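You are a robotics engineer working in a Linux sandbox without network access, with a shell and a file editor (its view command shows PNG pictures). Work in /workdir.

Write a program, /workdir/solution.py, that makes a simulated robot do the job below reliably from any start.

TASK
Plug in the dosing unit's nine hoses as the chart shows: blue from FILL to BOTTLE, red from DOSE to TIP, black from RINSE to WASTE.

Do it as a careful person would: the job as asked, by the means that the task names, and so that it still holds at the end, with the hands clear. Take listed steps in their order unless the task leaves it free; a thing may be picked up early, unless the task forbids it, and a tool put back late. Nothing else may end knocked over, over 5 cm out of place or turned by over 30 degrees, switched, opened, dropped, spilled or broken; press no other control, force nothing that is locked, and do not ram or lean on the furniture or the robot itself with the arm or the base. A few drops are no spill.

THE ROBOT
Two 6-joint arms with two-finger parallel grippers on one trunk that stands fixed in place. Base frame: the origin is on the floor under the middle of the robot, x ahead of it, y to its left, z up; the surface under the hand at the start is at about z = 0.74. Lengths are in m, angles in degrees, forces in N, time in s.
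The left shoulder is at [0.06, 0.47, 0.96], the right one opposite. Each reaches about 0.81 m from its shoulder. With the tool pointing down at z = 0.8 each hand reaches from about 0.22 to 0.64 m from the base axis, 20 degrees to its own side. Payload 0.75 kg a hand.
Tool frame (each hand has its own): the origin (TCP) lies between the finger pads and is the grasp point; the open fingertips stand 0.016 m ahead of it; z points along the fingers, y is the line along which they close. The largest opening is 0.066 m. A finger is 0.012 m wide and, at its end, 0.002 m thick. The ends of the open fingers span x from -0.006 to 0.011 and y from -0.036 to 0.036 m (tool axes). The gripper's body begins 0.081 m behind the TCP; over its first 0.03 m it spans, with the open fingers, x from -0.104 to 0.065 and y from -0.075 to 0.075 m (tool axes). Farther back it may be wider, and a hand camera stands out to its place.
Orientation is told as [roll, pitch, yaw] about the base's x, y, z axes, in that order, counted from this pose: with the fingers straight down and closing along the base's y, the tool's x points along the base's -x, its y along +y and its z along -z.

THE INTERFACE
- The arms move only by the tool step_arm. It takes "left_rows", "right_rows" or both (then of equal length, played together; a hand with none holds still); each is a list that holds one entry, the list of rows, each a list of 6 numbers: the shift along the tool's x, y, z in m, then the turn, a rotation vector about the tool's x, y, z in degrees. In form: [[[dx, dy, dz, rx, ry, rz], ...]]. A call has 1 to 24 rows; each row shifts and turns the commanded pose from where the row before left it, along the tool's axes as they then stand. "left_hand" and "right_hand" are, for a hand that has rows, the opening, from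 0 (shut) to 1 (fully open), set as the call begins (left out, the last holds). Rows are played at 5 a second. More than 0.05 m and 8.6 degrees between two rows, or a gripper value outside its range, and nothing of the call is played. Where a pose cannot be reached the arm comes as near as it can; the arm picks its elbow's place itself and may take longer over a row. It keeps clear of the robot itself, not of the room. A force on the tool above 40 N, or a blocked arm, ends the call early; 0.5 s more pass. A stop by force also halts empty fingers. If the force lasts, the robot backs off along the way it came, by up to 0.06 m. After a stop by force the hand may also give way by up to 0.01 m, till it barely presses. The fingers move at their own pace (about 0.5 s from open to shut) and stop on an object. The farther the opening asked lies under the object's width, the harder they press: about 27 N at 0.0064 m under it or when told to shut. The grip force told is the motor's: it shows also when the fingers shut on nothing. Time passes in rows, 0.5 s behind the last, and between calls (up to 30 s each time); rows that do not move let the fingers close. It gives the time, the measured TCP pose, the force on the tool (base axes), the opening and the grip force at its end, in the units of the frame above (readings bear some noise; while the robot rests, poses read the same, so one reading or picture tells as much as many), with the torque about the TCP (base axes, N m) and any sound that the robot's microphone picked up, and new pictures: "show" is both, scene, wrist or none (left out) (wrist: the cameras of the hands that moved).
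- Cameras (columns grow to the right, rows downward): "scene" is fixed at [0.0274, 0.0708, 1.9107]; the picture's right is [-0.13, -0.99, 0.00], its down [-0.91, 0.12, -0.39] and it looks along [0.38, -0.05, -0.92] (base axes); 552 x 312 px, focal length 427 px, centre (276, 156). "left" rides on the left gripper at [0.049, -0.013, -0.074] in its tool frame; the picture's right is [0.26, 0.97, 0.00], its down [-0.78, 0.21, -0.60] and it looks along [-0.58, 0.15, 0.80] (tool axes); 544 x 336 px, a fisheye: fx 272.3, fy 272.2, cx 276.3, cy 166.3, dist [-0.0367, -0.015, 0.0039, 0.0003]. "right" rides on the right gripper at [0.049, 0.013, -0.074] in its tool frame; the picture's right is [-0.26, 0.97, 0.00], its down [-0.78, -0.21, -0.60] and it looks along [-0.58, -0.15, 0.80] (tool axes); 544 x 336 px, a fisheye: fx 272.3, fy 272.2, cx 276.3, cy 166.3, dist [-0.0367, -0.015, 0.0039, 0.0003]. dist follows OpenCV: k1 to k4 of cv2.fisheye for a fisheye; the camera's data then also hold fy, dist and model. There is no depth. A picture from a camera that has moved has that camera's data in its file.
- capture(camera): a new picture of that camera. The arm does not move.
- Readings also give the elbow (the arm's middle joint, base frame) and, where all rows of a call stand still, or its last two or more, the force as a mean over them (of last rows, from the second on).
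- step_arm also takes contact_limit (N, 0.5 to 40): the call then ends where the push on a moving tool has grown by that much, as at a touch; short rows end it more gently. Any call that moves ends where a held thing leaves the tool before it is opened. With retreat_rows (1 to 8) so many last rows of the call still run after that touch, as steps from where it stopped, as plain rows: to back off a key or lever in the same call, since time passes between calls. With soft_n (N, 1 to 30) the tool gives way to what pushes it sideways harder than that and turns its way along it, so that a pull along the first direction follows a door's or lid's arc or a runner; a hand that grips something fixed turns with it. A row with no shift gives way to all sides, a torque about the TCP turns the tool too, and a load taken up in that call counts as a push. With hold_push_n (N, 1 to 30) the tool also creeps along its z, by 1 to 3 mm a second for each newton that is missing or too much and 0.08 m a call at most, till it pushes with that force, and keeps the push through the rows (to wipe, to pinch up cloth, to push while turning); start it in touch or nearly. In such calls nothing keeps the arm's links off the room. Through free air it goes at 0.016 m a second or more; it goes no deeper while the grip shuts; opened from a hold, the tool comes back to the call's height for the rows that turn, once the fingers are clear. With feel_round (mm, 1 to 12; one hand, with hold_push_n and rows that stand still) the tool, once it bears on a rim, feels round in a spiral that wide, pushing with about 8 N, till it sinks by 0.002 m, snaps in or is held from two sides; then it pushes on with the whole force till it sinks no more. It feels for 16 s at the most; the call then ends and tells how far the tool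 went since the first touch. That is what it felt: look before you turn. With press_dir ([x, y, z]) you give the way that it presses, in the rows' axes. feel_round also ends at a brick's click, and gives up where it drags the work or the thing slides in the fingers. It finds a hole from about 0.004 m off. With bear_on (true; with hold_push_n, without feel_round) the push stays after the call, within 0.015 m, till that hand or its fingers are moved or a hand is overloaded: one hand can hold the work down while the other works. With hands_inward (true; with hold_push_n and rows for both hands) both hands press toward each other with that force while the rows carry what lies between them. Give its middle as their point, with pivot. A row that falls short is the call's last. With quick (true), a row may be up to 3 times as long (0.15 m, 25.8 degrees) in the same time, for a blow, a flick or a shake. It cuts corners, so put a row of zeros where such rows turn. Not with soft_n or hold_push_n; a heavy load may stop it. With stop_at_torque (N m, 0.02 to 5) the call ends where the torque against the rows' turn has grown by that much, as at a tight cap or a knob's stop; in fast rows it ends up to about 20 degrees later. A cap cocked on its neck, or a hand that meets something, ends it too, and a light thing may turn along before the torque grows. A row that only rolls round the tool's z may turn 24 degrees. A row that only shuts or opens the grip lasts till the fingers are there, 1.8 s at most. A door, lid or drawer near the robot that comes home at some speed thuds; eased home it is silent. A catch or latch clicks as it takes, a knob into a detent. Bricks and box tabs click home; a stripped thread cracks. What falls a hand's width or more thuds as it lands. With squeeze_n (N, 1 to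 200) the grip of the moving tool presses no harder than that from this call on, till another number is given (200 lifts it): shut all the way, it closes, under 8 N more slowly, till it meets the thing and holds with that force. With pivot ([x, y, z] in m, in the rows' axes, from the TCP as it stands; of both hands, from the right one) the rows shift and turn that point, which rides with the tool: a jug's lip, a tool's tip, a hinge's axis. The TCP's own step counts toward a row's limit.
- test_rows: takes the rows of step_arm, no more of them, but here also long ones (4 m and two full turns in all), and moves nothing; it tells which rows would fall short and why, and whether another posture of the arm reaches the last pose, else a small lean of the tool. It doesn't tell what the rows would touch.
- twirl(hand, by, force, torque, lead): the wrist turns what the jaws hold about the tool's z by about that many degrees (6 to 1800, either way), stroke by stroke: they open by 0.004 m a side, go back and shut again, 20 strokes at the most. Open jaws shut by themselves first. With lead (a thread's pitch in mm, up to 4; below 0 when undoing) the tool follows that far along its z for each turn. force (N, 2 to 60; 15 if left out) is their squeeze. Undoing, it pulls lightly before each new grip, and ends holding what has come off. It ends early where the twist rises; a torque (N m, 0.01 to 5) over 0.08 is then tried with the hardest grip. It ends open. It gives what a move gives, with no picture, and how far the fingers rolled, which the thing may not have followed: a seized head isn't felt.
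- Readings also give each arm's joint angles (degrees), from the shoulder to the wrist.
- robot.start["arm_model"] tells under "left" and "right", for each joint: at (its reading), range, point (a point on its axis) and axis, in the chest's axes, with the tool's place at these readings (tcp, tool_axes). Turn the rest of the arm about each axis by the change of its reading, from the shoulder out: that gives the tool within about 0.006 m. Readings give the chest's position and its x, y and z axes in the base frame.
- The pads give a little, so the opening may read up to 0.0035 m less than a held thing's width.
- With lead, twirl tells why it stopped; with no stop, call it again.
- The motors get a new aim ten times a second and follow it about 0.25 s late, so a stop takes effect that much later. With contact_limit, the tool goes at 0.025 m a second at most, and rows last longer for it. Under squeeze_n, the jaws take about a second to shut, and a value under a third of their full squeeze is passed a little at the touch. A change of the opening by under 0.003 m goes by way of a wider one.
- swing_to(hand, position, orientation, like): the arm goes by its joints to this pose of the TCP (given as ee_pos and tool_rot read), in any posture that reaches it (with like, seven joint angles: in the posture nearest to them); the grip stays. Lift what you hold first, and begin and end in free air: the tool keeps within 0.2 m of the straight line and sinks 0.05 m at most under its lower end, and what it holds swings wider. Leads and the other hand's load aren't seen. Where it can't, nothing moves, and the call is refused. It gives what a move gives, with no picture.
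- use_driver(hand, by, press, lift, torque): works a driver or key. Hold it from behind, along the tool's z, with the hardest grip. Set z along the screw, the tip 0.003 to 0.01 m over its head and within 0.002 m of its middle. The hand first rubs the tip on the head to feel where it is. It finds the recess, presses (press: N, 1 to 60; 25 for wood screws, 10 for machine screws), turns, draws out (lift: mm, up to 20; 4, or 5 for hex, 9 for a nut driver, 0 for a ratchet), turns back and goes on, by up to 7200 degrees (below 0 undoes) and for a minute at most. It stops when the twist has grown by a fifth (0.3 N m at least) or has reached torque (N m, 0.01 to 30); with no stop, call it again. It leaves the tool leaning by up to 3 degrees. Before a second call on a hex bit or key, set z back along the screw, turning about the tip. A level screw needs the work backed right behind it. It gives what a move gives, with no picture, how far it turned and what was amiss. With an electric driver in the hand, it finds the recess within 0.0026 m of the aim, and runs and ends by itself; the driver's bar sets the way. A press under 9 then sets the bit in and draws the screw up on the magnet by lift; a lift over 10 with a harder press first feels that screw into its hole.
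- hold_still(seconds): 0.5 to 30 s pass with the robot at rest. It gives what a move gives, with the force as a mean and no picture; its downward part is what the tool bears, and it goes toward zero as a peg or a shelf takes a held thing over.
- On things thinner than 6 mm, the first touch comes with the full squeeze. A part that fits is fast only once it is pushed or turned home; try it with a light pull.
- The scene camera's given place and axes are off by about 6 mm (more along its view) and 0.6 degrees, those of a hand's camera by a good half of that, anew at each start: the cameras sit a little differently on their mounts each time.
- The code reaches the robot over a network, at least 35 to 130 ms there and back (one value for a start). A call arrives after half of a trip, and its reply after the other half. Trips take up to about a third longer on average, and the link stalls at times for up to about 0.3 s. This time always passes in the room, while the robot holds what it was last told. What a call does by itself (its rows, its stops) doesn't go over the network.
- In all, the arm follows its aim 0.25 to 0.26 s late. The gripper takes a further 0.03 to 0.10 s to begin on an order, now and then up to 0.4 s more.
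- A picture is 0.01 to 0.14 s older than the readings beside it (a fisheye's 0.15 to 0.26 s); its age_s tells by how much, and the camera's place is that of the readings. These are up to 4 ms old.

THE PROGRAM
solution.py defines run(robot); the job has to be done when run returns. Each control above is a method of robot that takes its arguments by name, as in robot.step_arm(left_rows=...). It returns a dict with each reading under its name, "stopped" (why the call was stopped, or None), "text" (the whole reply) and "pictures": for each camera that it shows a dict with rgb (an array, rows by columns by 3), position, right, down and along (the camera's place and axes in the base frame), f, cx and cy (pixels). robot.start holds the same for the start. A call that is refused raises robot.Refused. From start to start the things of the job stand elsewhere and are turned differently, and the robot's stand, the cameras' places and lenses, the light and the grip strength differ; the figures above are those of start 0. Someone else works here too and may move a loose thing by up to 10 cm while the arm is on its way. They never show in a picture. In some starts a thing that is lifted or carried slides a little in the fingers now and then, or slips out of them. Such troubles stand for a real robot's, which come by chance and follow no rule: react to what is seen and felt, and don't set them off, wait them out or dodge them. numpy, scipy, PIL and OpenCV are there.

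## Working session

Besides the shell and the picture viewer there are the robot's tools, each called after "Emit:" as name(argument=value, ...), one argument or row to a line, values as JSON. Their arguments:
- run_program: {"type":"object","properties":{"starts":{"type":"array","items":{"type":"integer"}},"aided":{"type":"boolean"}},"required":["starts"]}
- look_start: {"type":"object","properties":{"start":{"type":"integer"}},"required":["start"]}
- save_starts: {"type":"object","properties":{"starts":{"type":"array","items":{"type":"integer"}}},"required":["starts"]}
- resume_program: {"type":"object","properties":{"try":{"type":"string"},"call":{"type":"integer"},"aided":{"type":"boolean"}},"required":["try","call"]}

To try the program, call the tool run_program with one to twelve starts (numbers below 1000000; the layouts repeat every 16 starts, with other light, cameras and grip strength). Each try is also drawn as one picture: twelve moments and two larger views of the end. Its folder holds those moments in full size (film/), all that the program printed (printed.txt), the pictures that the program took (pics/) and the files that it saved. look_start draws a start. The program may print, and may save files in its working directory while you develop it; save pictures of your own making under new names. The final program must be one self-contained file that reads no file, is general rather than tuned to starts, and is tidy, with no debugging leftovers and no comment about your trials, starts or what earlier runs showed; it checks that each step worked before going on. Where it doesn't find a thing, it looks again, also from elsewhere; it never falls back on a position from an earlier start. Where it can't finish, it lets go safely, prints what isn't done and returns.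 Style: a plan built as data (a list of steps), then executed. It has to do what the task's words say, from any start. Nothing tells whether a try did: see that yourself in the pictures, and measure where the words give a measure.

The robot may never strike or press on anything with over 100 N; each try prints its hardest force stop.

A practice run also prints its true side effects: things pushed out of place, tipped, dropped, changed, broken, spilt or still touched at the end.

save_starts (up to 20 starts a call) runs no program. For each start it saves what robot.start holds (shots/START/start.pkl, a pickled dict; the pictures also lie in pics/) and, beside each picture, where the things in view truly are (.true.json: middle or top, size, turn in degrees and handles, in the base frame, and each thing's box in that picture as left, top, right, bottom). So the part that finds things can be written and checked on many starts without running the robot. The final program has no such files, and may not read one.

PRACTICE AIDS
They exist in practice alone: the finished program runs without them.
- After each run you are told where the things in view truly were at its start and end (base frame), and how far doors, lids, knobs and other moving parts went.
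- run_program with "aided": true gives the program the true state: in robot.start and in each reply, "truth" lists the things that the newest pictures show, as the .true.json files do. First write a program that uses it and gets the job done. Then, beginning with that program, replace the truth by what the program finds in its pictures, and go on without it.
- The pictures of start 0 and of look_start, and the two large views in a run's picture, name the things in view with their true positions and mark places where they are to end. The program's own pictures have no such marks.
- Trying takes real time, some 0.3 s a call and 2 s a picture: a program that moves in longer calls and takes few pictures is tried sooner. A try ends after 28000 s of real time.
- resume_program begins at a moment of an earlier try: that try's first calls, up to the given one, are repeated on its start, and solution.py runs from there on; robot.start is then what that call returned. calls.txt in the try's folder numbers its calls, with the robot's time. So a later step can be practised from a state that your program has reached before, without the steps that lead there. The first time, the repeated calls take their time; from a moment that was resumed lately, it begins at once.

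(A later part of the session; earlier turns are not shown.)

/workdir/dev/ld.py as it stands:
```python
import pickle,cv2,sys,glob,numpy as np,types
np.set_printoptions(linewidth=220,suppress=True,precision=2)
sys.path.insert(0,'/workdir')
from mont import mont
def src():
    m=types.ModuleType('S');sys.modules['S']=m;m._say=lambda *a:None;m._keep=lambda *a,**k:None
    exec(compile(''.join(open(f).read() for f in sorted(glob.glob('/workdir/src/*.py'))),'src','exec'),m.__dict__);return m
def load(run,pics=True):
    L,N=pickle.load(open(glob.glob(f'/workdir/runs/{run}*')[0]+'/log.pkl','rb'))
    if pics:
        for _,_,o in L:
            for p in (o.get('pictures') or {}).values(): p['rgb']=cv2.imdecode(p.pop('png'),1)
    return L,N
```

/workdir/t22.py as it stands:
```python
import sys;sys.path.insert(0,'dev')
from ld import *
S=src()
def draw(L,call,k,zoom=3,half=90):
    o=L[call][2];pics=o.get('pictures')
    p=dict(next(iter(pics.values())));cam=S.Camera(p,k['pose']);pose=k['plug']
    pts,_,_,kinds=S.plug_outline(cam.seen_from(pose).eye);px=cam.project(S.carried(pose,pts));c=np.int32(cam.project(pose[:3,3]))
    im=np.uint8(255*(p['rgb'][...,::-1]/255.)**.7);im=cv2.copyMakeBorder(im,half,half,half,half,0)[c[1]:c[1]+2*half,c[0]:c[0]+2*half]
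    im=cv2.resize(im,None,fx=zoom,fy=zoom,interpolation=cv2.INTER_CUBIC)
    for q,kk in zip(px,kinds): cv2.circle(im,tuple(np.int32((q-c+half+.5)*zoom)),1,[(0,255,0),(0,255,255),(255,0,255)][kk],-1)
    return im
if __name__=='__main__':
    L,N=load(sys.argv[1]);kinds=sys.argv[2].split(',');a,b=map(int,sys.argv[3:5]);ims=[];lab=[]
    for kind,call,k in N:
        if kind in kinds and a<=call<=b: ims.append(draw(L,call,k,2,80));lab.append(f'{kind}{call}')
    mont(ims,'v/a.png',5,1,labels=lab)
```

View /workdir/v/a.png

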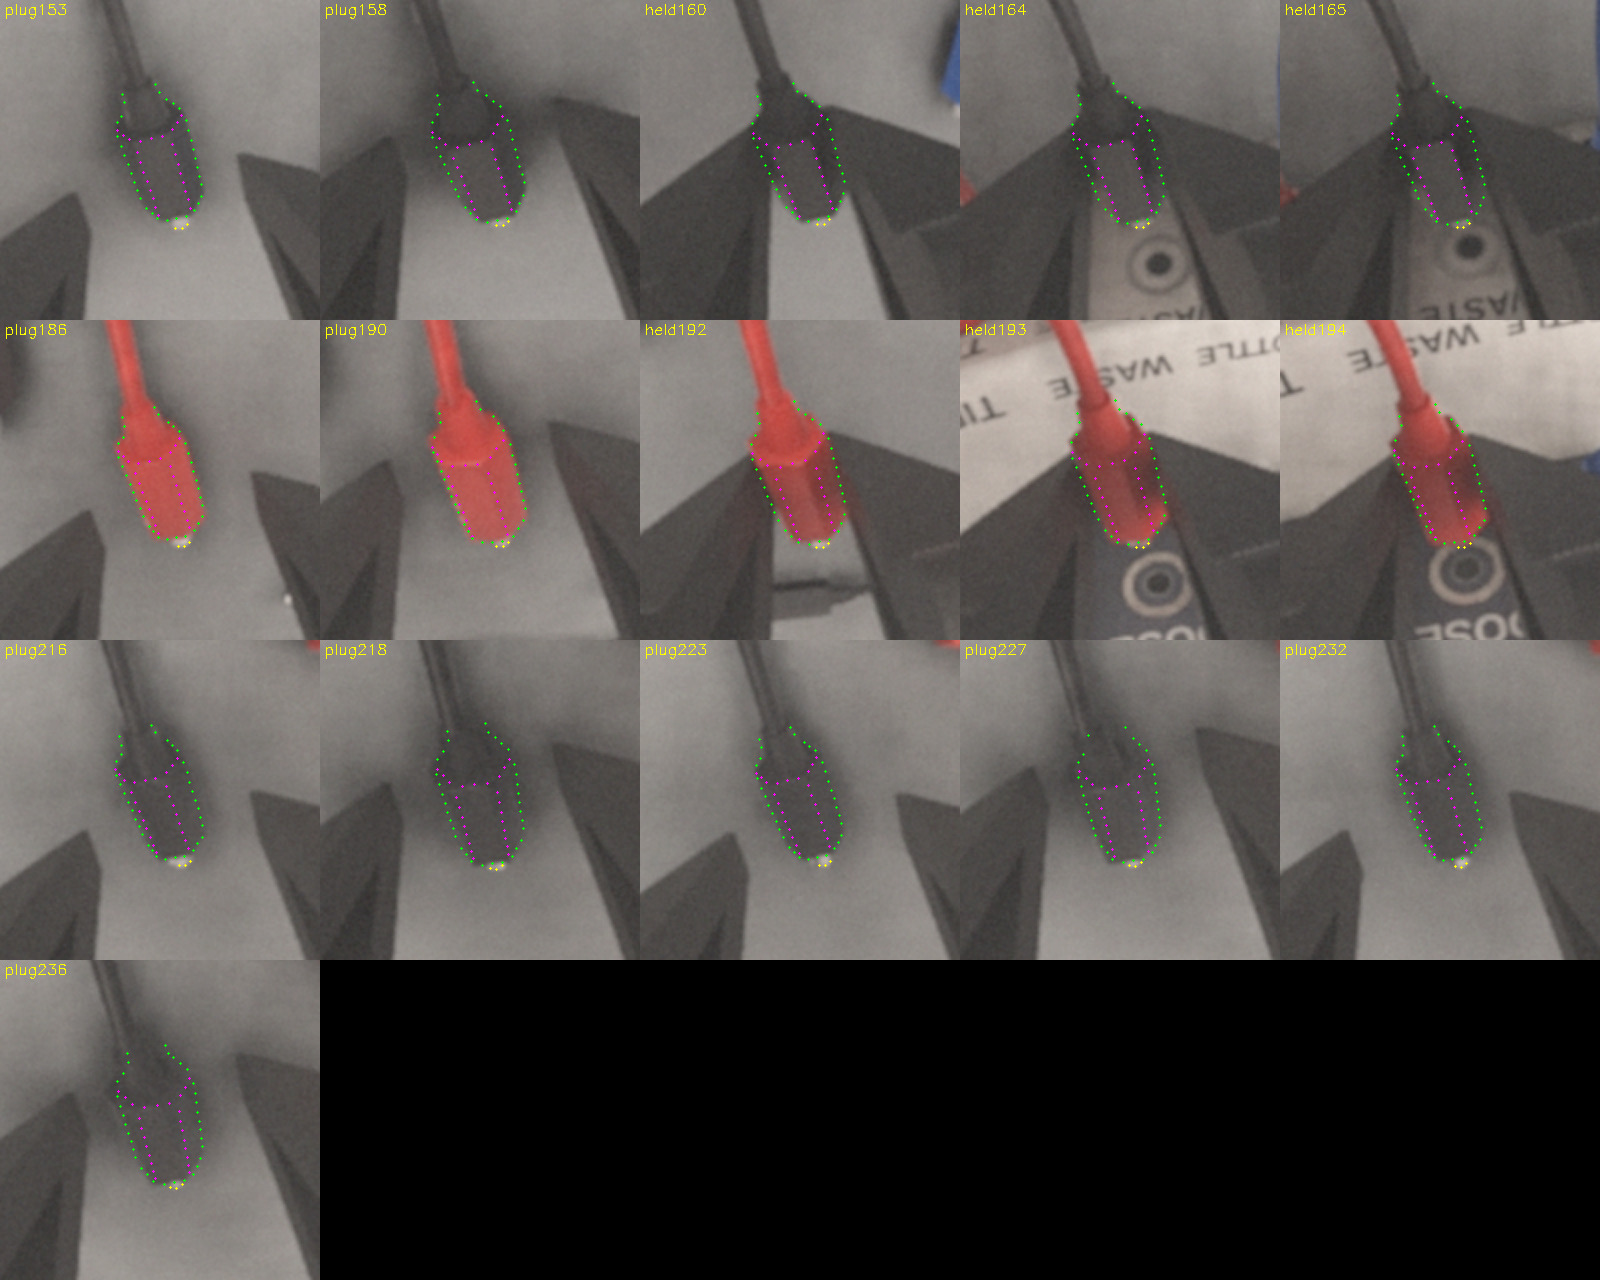

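```bash
cd /workdir; for s in 2 16 18; do echo "--- $s"; grep -v -E "steer|push|align|landing" runs/014_start$s/dbg.txt | cut -c1-170; done
```

```text
--- 2
[9 27.4] calibrated left 6 [ 0.    0.13  0.24  2.95  0.36 -1.7 ] [430.86 -66.48 773.4 ] 8.69 dict_keys([0, 1, 2])
[21 70.1] calibrated right 6 [ 1.33  0.91 -0.56 -2.13 -1.58 -0.1 ] [426.95 -69.86 772.51] 25.24 dict_keys([0, 1, 2])
[26 87.6] ===== blue hose into ALKALI BOTTLE left
[26 87.6] hover [-168.59  234.06  -27.89] 178.19 cost 0.05 gap 32.0
[29 101.1]   relocate [-0.24 -0.46  0.44] [-0.1   0.28  0.12] z 1.03 0.72 0.89
[32 105.3]   relocate [0.25 0.02 0.43] [ 0.04  0.27 -0.15] z 0.43 0.67 0.92
[32 105.3]   down [-0.95  1.61  0.29] [-5.3  4.9  3.9]
[34 109.2]   held [-1.61 -0.54 12.32] off [-0.37 -0.54  0.61 -0.34 -0.26  0.02] scores 0.61 0.78 SLID 0.84 13.1
[38 124.5]   held [-1.18 -0.69 11.73] off [-0.61 -0.16  0.41  0.75  0.71 -0.41] scores 0.71 0.71  0.84 13.1
[39 126.0]   held [-1.41 -0.61 12.1 ] off [-0.27 -0.08  0.14  0.86  0.44 -0.5 ] scores 0.75 0.76  0.84 13.1
[56 142.7]   seated 0.81 [ 8.5  0.  -2. ] ['heard: snap']
[56 142.7] ===== blue hose into ALKALI FILL left
[57 148.2] hover [-93.35 206.02 -28.02] 78.13 cost 0.1 gap 32.0
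[59 155.8]   relocate [-0.01  0.05  0.19] [-0.23  0.1  -0.08] z 1.22 0.81 0.95
[62 159.8]   relocate [ 0.18 -0.15  0.64] [-4.42  0.38  0.17] z 0.64 0.75 1.0
[62 159.8]   down [-1.3   0.62  0.3 ] [-4.8  6.7  2.6]
[64 163.5]   held [-2.17 -0.42 13.07] off [ 0.96 -0.42  0.08 -6.16  0.2   0.13] scores 0.68 0.7  0.94 12.8
[65 168.2]   held [-2.11 -0.38 12.89] off [ 0.85 -0.38  0.23 -6.73 -0.17  0.42] scores 0.75 0.8  0.86 12.8
[66 169.7]   held [-1.95 -0.4  12.61] off [ 0.6  -0.4   0.44 -6.35 -0.27  0.5 ] scores 0.76 0.78  0.86 12.8
[84 187.2]   seated 0.8 [11.5  0.  -2. ] ['heard: snap', 'heard: snap']
[85 191.8] ===== red hose into ALKALI TIP right
[85 191.8] hover [ -72.59 -255.29  -28.17] 167.78 cost 0.02 gap 32.0
[87 200.9] hover [ 159.16 -304.67  -28.1 ] -13.11 cost 0.07 gap 32.0
[90 214.5]   relocate [-1.01  0.43 -0.28] [-0.04 -0.17 -0.52] z 0.02 0.81 0.86
[95 219.2]   relocate [ 1.41 -0.25 -2.11] [-0.05  1.13  0.06] z -2.11 0.71 0.84
[95 219.2]   down [-0.75  0.8   0.56] [-5.2 -0.8  3.3]
[97 223.0]   held [-1.6   0.61 17.84] off [ 2.87  0.61 -4.1  -1.41  0.4   1.13] scores 0.56 0.68  0.73 13.1
[101 239.2]   held [-1.49  0.69 17.95] off [ 2.8   0.69 -4.24  0.26 -0.11  0.9 ] scores 0.52 0.7 SLID 0.68 13.1
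[102 240.7]   held [-1.17  0.73 17.4 ] off [-0.49  0.05  0.41  0.6   0.32  0.11] scores 0.74 0.8  0.73 13.1
[120 258.1]   seated 0.72 [11.5  1.   2. ] ['heard: snap']
[120 258.1] ===== black hose into ALKALI WASTE right
[120 258.1] hover [ -33.61 -350.04  -28.04] 165.68 cost 0.05 gap 32.0
[123 271.2]   relocate [-0.72  0.21 -0.06] [ 0.11  0.02 -5.86] z -0.24 0.52 0.49
[127 275.1]   relocate [-0.59  0.77 -0.07] [-0.09  1.   -0.7 ] z -0.07 0.41 0.41
[127 275.1] TROUBLE the plug is no longer where it lay
[130 279.7] hover [ 119.95 -401.58  -28.03] -1.4 cost 1.33 gap 22.0
[132 288.9] hover [ 199.12 -407.72  -32.29] -13.3 cost 0.4 gap 32.0
[134 296.4]   relocate [-0.65  0.27  0.04] [-0.24 -0.29 -0.33] z -2.64 0.66 0.76
[140 301.7]   relocate [-5.09  1.18 -0.1 ] [ 0.99 -0.49 -0.11] z -0.1 0.47 0.44
[140 301.7]   down [9.56 1.65 2.35] [-0.8 -0.5  3.2]
[140 301.7] TROUBLE the fingers did not get round the plug
[143 306.5] hover [ 192.85 -404.9   -28.  ] -14.38 cost 1.32 gap 32.0
[145 311.8]   relocate [-0.99  0.23 -0.06] [-0.32  0.23  0.36] z -3.46 0.67 0.84
[150 316.4]   relocate [-5.5   0.96 -0.25] [-0.07  0.    0.47] z -0.25 0.5 0.5
[150 316.4]   down [ 3.86  0.2  -0.04] [ 1.8 -0.3  3.4]
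[152 320.5]   held [ 1.56  0.59 13.82] off [ 2.46  0.59 -3.04 -2.34 -2.17  0.78] scores 0.35 0.47  0.51 13.1
[155 334.1]   held [-1.03  0.39 16.2 ] off [ 5.71  0.39 -4.4  -1.16  0.59 -0.33] scores 0.28 0.42 SLID 0.54 13.1
[156 336.6]   held [-1.55  0.3  17.24] off [ 0.85 -0.09 -0.79 -0.23 -0.06 -0.03] scores 0.37 0.44  0.54 13.1
[175 354.4]   seated 0.51 [12.5  0.   2. ] ['heard: snap', 'heard: snap']
[175 354.4] ===== red hose into ALKALI DOSE right
[176 359.8] hover [-130.31 -200.02  -28.01] -91.6 cost 1.45 gap 22.0
[178 367.1]   relocate [-0.57  0.48  0.04] [ 5.95 -0.32 -0.66] z -0.17 0.84 0.95
[181 370.1]   relocate [-3.06  0.19  2.25] [11.53  2.48 -1.47] z 2.25 0.8 0.7
[181 370.1]   down [ 3.93 -0.56 -0.2 ] [-0.4  1.1  3.4]
[183 373.9]   held [0.47 0.65 8.96] off [ 2.4   0.65  2.45 -4.39 -0.25 -0.07] scores 0.49 0.77 SLID 0.92 11.5
[184 379.2]   held [0.45 0.62 8.93] off [ 0.02 -0.02  0.04 -3.86 -0.9  -0.14] scores 0.8 0.8  0.86 11.5
[185 381.7]   held [0.43 0.62 9.01] off [ 0.06 -0.03 -0.03 -4.17 -0.9  -0.17] scores 0.78 0.78  0.89 11.5
[204 399.4]   seated 0.77 [ 9.5  0.  -2. ] ['heard: snap', 'heard: snap']
[204 399.4] ===== black hose into ALKALI RINSE right
[206 406.6] hover [-110.89 -184.65  -27.74] -52.13 cost 0.42 gap 32.0
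[207 411.9] hover [-116.5  -176.66  -27.58] -95.07 cost 1.88 gap 22.0
[209 420.0]   relocate [-0.67  0.28  0.31] [-0.24 -0.14 -0.09] z 0.72 0.65 0.84
[213 425.0]   relocate [ 1.82  0.32 -2.42] [-0.04  0.02 -5.06] z -2.42 0.2 0.41
[213 425.0] TROUBLE the plug is no longer where it lay
[216 429.8] hover [-117.37 -177.27  -28.  ] -90.65 cost 1.29 gap 32.0
[218 434.9]   relocate [-0.87  0.43  0.13] [-1.53  2.01 -0.12] z 0.64 0.55 0.81
[223 439.7]   relocate [-2.1   0.8  -0.23] [ 0.29  0.12 -3.33] z -0.23 0.21 0.38
[223 439.7] TROUBLE the plug is no longer where it lay
[226 444.3] hover [-117.28 -177.33  -28.  ] -90.65 cost 3.93 gap 22.0
[228 449.4]   relocate [-1.85  0.58  1.47] [-1.5   2.92  0.03] z 2.0 0.62 0.92
[233 454.2]   relocate [ 1.19 -0.32 -2.  ] [ 0.04  0.05 -3.87] z -2.0 0.22 0.51
[233 454.2] TROUBLE the plug is no longer where it lay
[237 463.5] wall 712.27 cpu 29.84
--- 16
[9 26.1] calibrated left 6 [-0.   -0.09  0.24  1.19 -0.14  2.84] [428.49 -71.18 774.38] 10.77 dict_keys([0, 1, 2])
[21 68.6] calibrated right 6 [ 1.56  0.49 -0.4  -3.26 -0.7   0.87] [425.55 -73.61 774.12] 20.22 dict_keys([0, 1, 2])
[26 86.1] ===== blue hose into ALKALI BOTTLE left
[26 86.1] hover [-54.13 359.89 -28.11] -166.11 cost 0.02 gap 32.0
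[29 98.8]   relocate [-2.07 -0.38  1.45] [ 0.16 -1.76 -0.68] z 3.11 0.63 0.61
[33 102.5]   relocate [1.83 0.11 1.31] [-0.07  0.62  0.71] z 1.31 0.67 0.89
[33 102.5]   down [-1.59  0.64  0.23] [-6.5  3.5  5.2]
[35 106.2]   held [-3.82 -0.43 13.46] off [ 1.85 -0.43  0.23 -0.63 -1.13 -1.08] scores 0.67 0.7  0.68 13.1
[39 121.2]   held [-3.51 -0.37 13.05] off [ 1.42 -0.37  0.51  0.28 -1.03 -0.88] scores 0.56 0.66  0.78 13.1
[40 123.7]   held [-3.42 -0.37 12.92] off [ 1.29 -0.37  0.6   0.   -0.84 -0.7 ] scores 0.55 0.66  0.78 13.1
[58 140.5]   seated 0.76 [ 8.5  0.  -2. ] ['heard: snap']
[58 140.5] ===== blue hose into ALKALI FILL left
[59 145.9] hover [-100.46  202.5   -28.03] 80.4 cost 0.04 gap 32.0
[61 153.2]   relocate [-0.06 -0.01  0.26] [ 0.15  0.12 -0.  ] z 1.59 0.78 0.86
[64 157.1]   relocate [0.17 0.01 0.83] [ 0.14  1.03 -0.23] z 0.83 0.73 0.89
[64 157.1]   down [0.78 0.22 0.45] [-3.6  6.   3.2]
[66 160.9]   held [-0.69 -0.36 12.4 ] off [ 1.06 -0.36  0.16  2.02  0.11 -0.09] scores 0.57 0.62  0.78 13.1
[67 165.5]   held [-0.69 -0.35 12.48] off [ 1.09 -0.35  0.08  1.88  0.13  0.26] scores 0.69 0.7  0.84 13.1
[68 168.0]   held [-0.83 -0.28 12.76] off [ 1.31 -0.28 -0.13  2.19 -0.67  0.06] scores 0.71 0.72  0.84 13.1
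[86 184.7]   seated 0.84 [6.5 0.  2. ] ['heard: snap', 'heard: snap']
[87 189.4] ===== red hose into ALKALI TIP right
[87 189.4] hover [ -88.71 -227.7   -28.12] 176.65 cost 0.01 gap 32.0
[89 198.5] hover [  47.01 -413.89  -28.3 ] 9.6 cost 0.25 gap 32.0
[92 211.3]   relocate [-0.22  0.22 -0.01] [-0.08  0.61 -0.08] z 1.1 0.77 0.86
[99 217.3]   relocate [ 0.48 -0.01 -0.02] [-0.06  1.06  0.12] z -0.02 0.73 0.95
[99 217.3]   down [-0.5  -0.35  0.27] [-4.6  0.8  3.5]
[101 221.0]   held [-1.37  0.43 13.66] off [ 1.84  0.43 -0.88 -0.09  0.05  0.23] scores 0.52 0.59  0.65 13.1
[105 235.5]   held [-1.46  0.39 13.81] off [ 1.98  0.39 -0.99 -0.5  -0.01  0.2 ] scores 0.65 0.66  0.81 13.1
[106 236.9]   held [-0.97  0.47 13.  ] off [ 1.23  0.47 -0.39 -1.31  0.53  0.09] scores 0.72 0.72  0.7 13.1
[123 252.7]   seated 0.77 [ 7.5  0.  -2. ] ['heard: snap']
[123 252.7] ===== black hose into ALKALI WASTE right
[123 252.7] hover [  90.84 -264.49  -27.92] 25.23 cost 0.18 gap 31.0
[125 260.9]   relocate [ 0.17  0.03 -0.01] [-0.22  0.19  0.17] z 2.27 0.59 0.76
[130 265.4]   relocate [0.26 0.02 0.96] [ 0.    4.37 -0.29] z 0.96 0.5 0.83
[130 265.4]   down [-2.9   0.34  0.15] [-0.6  0.   3.1]
[132 269.2]   held [-4.4   0.2  14.33] off [ 2.26  0.2  -0.53 -1.42  2.52 -0.42] scores 0.31 0.42  0.66 13.1
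[136 284.0]   held [-5.01 -1.13 18.21] off [  4.15  -1.13  -3.97  -7.72 -21.84  -2.37] scores 0.24 0.38 SLID 0.3 13.1
[137 287.0]   held [-5.67 -2.52 19.9 ] off [ 0.62 -1.38 -1.72 -2.51 -8.19 -0.06] scores 0.34 0.38  0.3 13.1
[153 302.1]   held [-12.17  -2.26  17.74] off [  7.18  -1.02   0.2   -3.43 -22.06   0.79] scores -0.04 0.21 SLID 0.23 11.5
[153 302.1] TROUBLE the plug sits too askew in the fingers
[159 317.7] hover [  95.45 -369.49  -27.92] 4.45 cost 0.26 gap 32.0
[162 329.0]   relocate [0.12 0.14 0.04] [ 0.03  0.04 -0.12] z 0.25 0.57 0.76
[166 332.8]   relocate [-0.45  0.06  0.01] [ 0.1   1.46 -0.37] z 0.01 0.46 0.62
[166 332.8]   down [-0.37 -0.74 -0.38] [ 1.  -0.1  3.4]
[168 336.5]   held [-1.88  0.32 13.45] off [ 1.93  0.32 -1.15 -1.64  0.82  0.38] scores 0.41 0.48  0.7 13.1
[172 351.8]   held [-1.46  0.32 12.98] off [ 1.38  0.32 -0.85 -1.8   0.3   0.39] scores 0.39 0.44  0.43 13.1
[173 353.2]   held [-1.42  0.38 12.85] off [ 1.29  0.38 -0.75 -1.36  0.49  0.25] scores 0.35 0.36  0.41 13.1
[192 370.9]   seated 0.45 [ 9.5  0.  -2. ] ['heard: snap', 'heard: snap']
[192 370.9] ===== red hose into ALKALI DOSE right
[194 378.5] hover [-152.03 -190.03  -28.06] -105.1 cost 1.82 gap 22.0
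[196 385.8]   relocate [ 0.18 -0.09  0.12] [-0.34  0.33 -0.51] z 0.47 0.83 0.84
[199 389.7]   relocate [-0.36 -0.42  0.14] [ 0.95  1.38 -0.32] z 0.14 0.71 0.73
[199 389.7]   down [-0.26  2.88  2.72] [-4.7 -3.4 13.5]
[199 389.7] TROUBLE the fingers did not get round the plug
[202 394.4] hover [-152.76 -189.74  -28.  ] -104.33 cost 2.78 gap 22.0
[204 399.1]   relocate [-0.03  0.64  0.14] [ 0.32  0.82 -0.31] z 0.38 0.83 0.92
[210 404.4]   relocate [-0.49  0.28  0.66] [-0.07  0.05  0.67] z 0.66 0.82 0.97
[210 404.4]   down [ 1.65 -0.4   2.23] [-0.2  1.2  9.6]
[212 408.2]   held [ 1.16  0.47 12.83] off [1.37 0.47 0.91 0.45 1.85 0.25] scores 0.49 0.7 SLID 0.73 13.1
[214 415.4]   held [ 1.15  0.4  12.89] off [ 0.03 -0.07 -0.05 -0.02 -0.12 -0.8 ] scores 0.73 0.74  0.76 13.1
[215 416.8]   held [ 1.12  0.36 13.  ] off [ 0.1  -0.11 -0.14 -0.03 -0.54 -0.77] scores 0.7 0.74  0.7 13.1
[233 433.5]   seated 0.8 [11.5  1.  -2. ] ['heard: snap', 'heard: snap']
[233 433.5] ===== black hose into ALKALI RINSE right
[234 438.8] hover [-148.34 -217.37  -28.07] -90.25 cost 0.15 gap 32.0
[236 446.4]   relocate [0.03 0.39 0.13] [-1.17  0.18  0.  ] z 0.51 0.72 0.95
[241 450.8]   relocate [-0.39 -0.72  0.35] [-0.26 -0.05  0.96] z 0.35 0.61 0.76
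[241 450.8]   down [1.03 0.09 0.39] [-3.4 -3.1  3.5]
[243 454.6]   held [ 0.13  0.34 12.36] off [ 0.58  0.34 -0.04 -7.48  0.51 -0.2 ] scores 0.56 0.56  0.73 13.1
[244 459.6]   held [-0.34  0.15 13.47] off [ 1.4   0.15 -0.92 -8.24 -0.4  -0.71] scores 0.47 0.47  0.59 13.1
[245 462.1]   held [ 0.42  0.13 12.03] off [ 0.2   0.13  0.17 -9.91  0.46 -1.15] scores 0.43 0.43  0.56 13.1
[262 477.6]   seated 0.53 [8.5 1.  2. ] ['heard: snap', 'heard: snap']
[263 481.5] wall 820.41 cpu 26.62
--- 18
[9 27.3] calibrated left 6 [ 0.   -0.04  0.35  2.86  0.25 -1.51] [430.7  -66.87 774.24] 13.39 dict_keys([0, 1, 2])
[21 69.8] calibrated right 6 [ 1.33  0.67 -0.32 -2.13 -1.65 -0.11] [426.25 -70.79 773.8 ] 24.82 dict_keys([0, 1, 2])
[26 87.2] ===== blue hose into ALKALI BOTTLE left
[26 87.2] hover [-168.55  234.64  -27.97] 177.14 cost 0.04 gap 32.0
[29 101.0]   relocate [-0.25 -0.55  0.14] [-0.19  0.16  0.01] z 0.75 0.65 0.87
[32 104.8]   relocate [0.34 0.04 0.23] [-0.17  0.27  0.04] z 0.23 0.64 0.89
[32 104.8]   down [0.01 1.96 0.23] [-2.8  2.4  3.3]
[34 108.6]   held [-0.76 -0.51 12.04] off [-0.1  -0.51  0.28  3.36 -0.38  1.07] scores 0.61 0.73  0.84 12.9
[38 124.0]   held [-0.58 -0.51 11.78] off [-0.36 -0.51  0.46  4.7  -0.11  0.15] scores 0.58 0.58  0.76 12.9
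[39 125.4]   held [-0.57 -0.47 11.93] off [-0.31 -0.47  0.31  5.06 -0.8  -0.04] scores 0.62 0.66  0.7 12.9
[57 142.2]   seated 0.76 [ 8.5  0.  -2. ] ['heard: snap']
[57 142.2] ===== blue hose into ALKALI FILL left
[58 147.6] hover [-92.64 206.92 -28.07] 78.64 cost 0.08 gap 32.0
[60 155.0]   relocate [-0.65 -0.2   1.31] [-0.46  0.57 -0.11] z 1.6 0.82 0.9
[64 158.8]   relocate [ 0.72 -0.12  0.32] [-11.7    0.28   0.4 ] z 0.32 0.7 0.92
[64 158.8]   down [-0.2   0.79 -0.43] [-3.6  5.2  4.3]
[66 162.6]   held [-1.09 -0.48 11.39] off [ 0.67 -0.48  0.69 -0.31  0.5   0.31] scores 0.55 0.62  0.92 12.1
[67 167.3]   held [-1.43 -0.32 11.11] off [ 0.89 -0.32  1.07  3.65  0.63 -0.41] scores 0.72 0.74  0.94 11.6
[68 169.8]   held [-1.35 -0.35 11.03] off [ 0.79 -0.35  1.11  3.02  0.17 -0.37] scores 0.7 0.75  0.94 11.6
[86 186.6]   seated 0.76 [10.5  1.  -1. ] ['heard: snap', 'heard: snap']
[87 191.3] ===== red hose into ALKALI TIP right
[87 191.3] hover [ -73.2  -255.68  -28.14] 168.71 cost 0.02 gap 32.0
[89 200.3] hover [ 160.16 -304.62  -28.16] -11.86 cost 0.09 gap 32.0
[92 213.8]   relocate [-0.28  0.16 -0.79] [-0.14 -0.42 -0.01] z -0.7 0.83 0.86
[96 217.5]   relocate [ 0.32  0.17 -1.88] [-0.06  1.39 -0.15] z -1.88 0.66 0.89
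[96 217.5]   down [-0.39 -0.84 -2.19] [-0.8 -0.6  1.3]
[98 221.2]   held [-1.55  0.54 13.73] off [ 2.23  0.54 -3.09 -0.66  0.61 -0.18] scores 0.53 0.6  0.69 12.9
[102 237.5]   held [-1.22  0.54 13.51] off [ 1.85  0.54 -3.   -0.41  0.29 -0.27] scores 0.56 0.62  0.7 12.9
[103 238.9]   held [-1.26  0.53 13.57] off [ 1.9   0.53 -3.05 -0.31  0.47 -0.28] scores 0.6 0.66  0.73 12.9
[121 255.6]   seated 0.77 [ 8.5 -1.  -2. ] ['heard: snap']
[121 255.6] ===== black hose into ALKALI WASTE right
[121 255.6] hover [ -33.78 -349.95  -27.97] 166.71 cost 0.18 gap 32.0
[124 268.5]   relocate [ 0.77 -0.31  0.02] [ 0.    0.31 -0.02] z 0.1 0.5 0.78
[127 272.4]   relocate [ 0.31  0.03 -1.04] [-0.11  0.55  0.22] z -1.04 0.42 0.65
[127 272.4] TROUBLE the plug is no longer where it lay
[130 277.1] hover [  40.67 -374.04  -28.16] 168.0 cost 0.63 gap 29.0
[131 280.8] hover [ 121.16 -402.09  -28.49] -4.76 cost 0.99 gap 22.0
[133 290.7] hover [ 194.46 -406.99  -28.24] -13.53 cost 0.4 gap 32.0
[135 297.7]   relocate [ 0.11  0.71 -1.06] [-0.09 -0.65  0.01] z -1.59 0.66 0.76
[140 302.1]   relocate [-3.14  0.13 -0.71] [ 0.6  -0.27 -0.25] z -0.71 0.55 0.62
[140 302.1]   down [ 6.08 -1.4   0.23] [-7.   1.2  3.6]
[140 302.1] TROUBLE the fingers did not get round the plug
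[143 306.6] hover [ 194.13 -405.18  -28.  ] -14.37 cost 1.23 gap 32.0
[145 311.5]   relocate [ 1.25  0.13 -1.85] [-0.36 -0.3   0.08] z -2.18 0.67 0.78
[148 314.4]   relocate [-0.61  0.32 -2.47] [-0.07  1.47 -0.22] z -2.47 0.53 0.75
[148 314.4]   down [ 0.49 -0.76 -1.18] [1.2 0.  2.7]
[150 318.2]   held [-0.92  0.47 15.44] off [ 2.55  0.47 -4.09 -1.21  0.75 -0.36] scores 0.25 0.5 SLID 0.73 12.9
[154 333.4]   held [-0.9   0.43 15.49] off [-0.01 -0.03 -0.06 -1.78 -0.3  -0.14] scores 0.4 0.41  0.54 12.9
[155 334.9]   held [-0.81  0.59 15.18] off [-0.21  0.12  0.2  -0.54 -0.54  0.09] scores 0.31 0.37  0.41 12.9
[174 352.4]   seated 0.47 [13.5  0.   1. ] ['heard: snap', 'heard: snap']
[174 352.4] ===== red hose into ALKALI DOSE right
[175 357.8] hover [-122.68 -202.52  -27.89] -87.69 cost 1.32 gap 22.0
[177 365.1]   relocate [-0.49  0.34  0.21] [-4.55 -0.28 -0.46] z 0.31 0.87 0.97
[183 371.5]   relocate [-0.57  0.19  0.49] [10.59  1.36 -0.89] z 0.49 0.83 0.95
[183 371.5]   down [2.65 0.17 0.39] [-3.4 -1.3  4. ]
[185 375.3]   held [ 0.84  0.44 12.82] off [ 1.27  0.44  0.91  1.25 -1.14 -0.7 ] scores 0.5 0.79 SLID 1.0 11.4
[186 380.5]   held [ 1.17  0.5  12.37] off [-0.46  0.06  0.32  1.35  0.92 -0.49] scores 0.76 0.76  0.97 11.4
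[187 383.0]   held [ 1.    0.42 12.67] off [-0.2  -0.02  0.09  0.97  0.77 -0.54] scores 0.76 0.76  0.92 11.4
[207 401.1]   seated 0.78 [10.5  0.  -2. ] ['heard: snap', 'heard: snap']
[207 401.1] ===== black hose into ALKALI RINSE right
[209 408.3] hover [-176.79 -144.44  -27.43] -116.89 cost 1.76 gap 22.0
[211 415.6]   relocate [-0.78  0.43 -0.09] [-0.08  0.17 -0.52] z 0.91 0.52 0.65
[214 419.5]   relocate [0.41 0.11 0.14] [-0.22  1.56  0.36] z 0.14 0.39 0.5
[214 419.5] TROUBLE the plug is no longer where it lay
[217 424.2] hover [-176.45 -143.52  -28.  ] -116.81 cost 2.82 gap 22.0
[219 428.9]   relocate [-0.83  0.29 -0.28] [-0.13 -0.02  0.25] z 0.71 0.42 0.7
[219 428.9] TROUBLE the plug is no longer where it lay
[222 433.2] hover [-176.86 -144.01  -27.02] -116.17 cost 3.73 gap 22.0
[224 437.9]   relocate [-0.65  0.27 -0.03] [-0.07  0.39 -0.73] z 0.69 0.59 0.68
[231 443.9]   relocate [ 1.03  0.81 -0.12] [ 0.08  0.93 -6.87] z -0.12 0.33 0.31
[231 443.9] TROUBLE the plug is no longer where it lay
[236 455.2] wall 679.52 cpu 27.91
```

```bash
cd /workdir; python3 t22.py 014_start16 plug,held 123 245; sed -n '/\[132 /,/\[159 /p' runs/014_start16/dbg.txt | cut -c1-170; cat runs/014_start16/printed.txt | head -30
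```

```text
[132 269.2]   held [-4.4   0.2  14.33] off [ 2.26  0.2  -0.53 -1.42  2.52 -0.42] scores 0.31 0.42  0.66 13.1
[132 269.2] landing 1.16 72.0 [ -77.32 -197.97  -28.  ]
[136 284.0]   align 109 [ 0.46 -0.03 -0.49]
[136 284.0]   held [-5.01 -1.13 18.21] off [  4.15  -1.13  -3.97  -7.72 -21.84  -2.37] scores 0.24 0.38 SLID 0.3 13.1
[137 287.0]   align 49 [ 0.17 -0.17 -0.5 ]
[137 287.0]   held [-5.67 -2.52 19.9 ] off [ 0.62 -1.38 -1.72 -2.51 -8.19 -0.06] scores 0.34 0.38  0.3 13.1
[137 287.0]     steer [-9.02 -2.55  0.91]
[137 287.0]     steer [-9.02 -2.55  0.91]
[138 287.9]     steer [-7.55 -0.76 -0.01]
[139 288.7]     steer [-4.74 -0.48  0.37]
[140 289.4]     steer [-3.07  0.73 -0.27]
[141 290.2]     push 0.0 [-0.96  0.62  0.32] [ 0.01 -0.    0.02] [-8.7 -8.1  1. ] 13.1 []
[142 290.9]     push 0.0 [ 0.1   0.86 -0.54] [0.12 0.1  0.03] [-8. -8.  2.] 13.1 []
[143 291.7]     push 0.0 [ 0.91  0.36 -0.35] [0.12 0.1  0.03] [-7.6 -8.7  1.3] 13.1 []
[144 292.4]     push 1.5 [ 2.3   0.01 -0.02] [ 0.15  0.2  -0.15] [-6.2 -4.   1. ] 13.1 []
[145 293.2]     push 1.5 [ 2.3   0.01 -0.02] [ 0.15  0.2  -0.15] [-7.8 -5.7  1.6] 13.1 []
[146 293.9]     push 3.0 [ 2.36  0.19 -0.08] [ 0.16  0.3  -0.14] [-13.8 -10.5   1.8] 13.1 []
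[147 294.7]     push 4.5 [ 2.57  0.32 -0.07] [ 0.25  0.29 -0.04] [-7.9 -1.3  3.3] 13.1 []
[148 295.5]     push 6.0 [3.01 0.58 0.19] [ 0.25  0.2  -0.14] [-17.9 -10.    2.9] 13.1 []
[149 296.2]     push 7.5 [4.02 1.13 1.77] [ 0.25 -0.11 -0.14] [-14.8  -5.8   3. ] 13.1 []
[150 297.0]     push 7.5 [4.2  1.25 1.75] [ 0.15 -0.11 -0.14] [-15.7  -7.5   5.2] 13.1 []
[151 297.7]     push 9.0 [15.6  -1.11  6.05] [-0.32 -0.8   0.19] [-11.2  -4.2   4.9] 11.7 []
[153 302.1]   align 60 [ 0.59 -0.38 -1.07]
[153 302.1]   held [-12.17  -2.26  17.74] off [  7.18  -1.02   0.2   -3.43 -22.06   0.79] scores -0.04 0.21 SLID 0.23 11.5
[153 302.1] TROUBLE the plug sits too askew in the fingers
[154 303.1] landing 1.82 60.0 [-121.18 -187.37  -28.  ]
[159 317.7] hover [  95.45 -369.49  -27.92] 4.45 cost 0.26 gap 32.0
```

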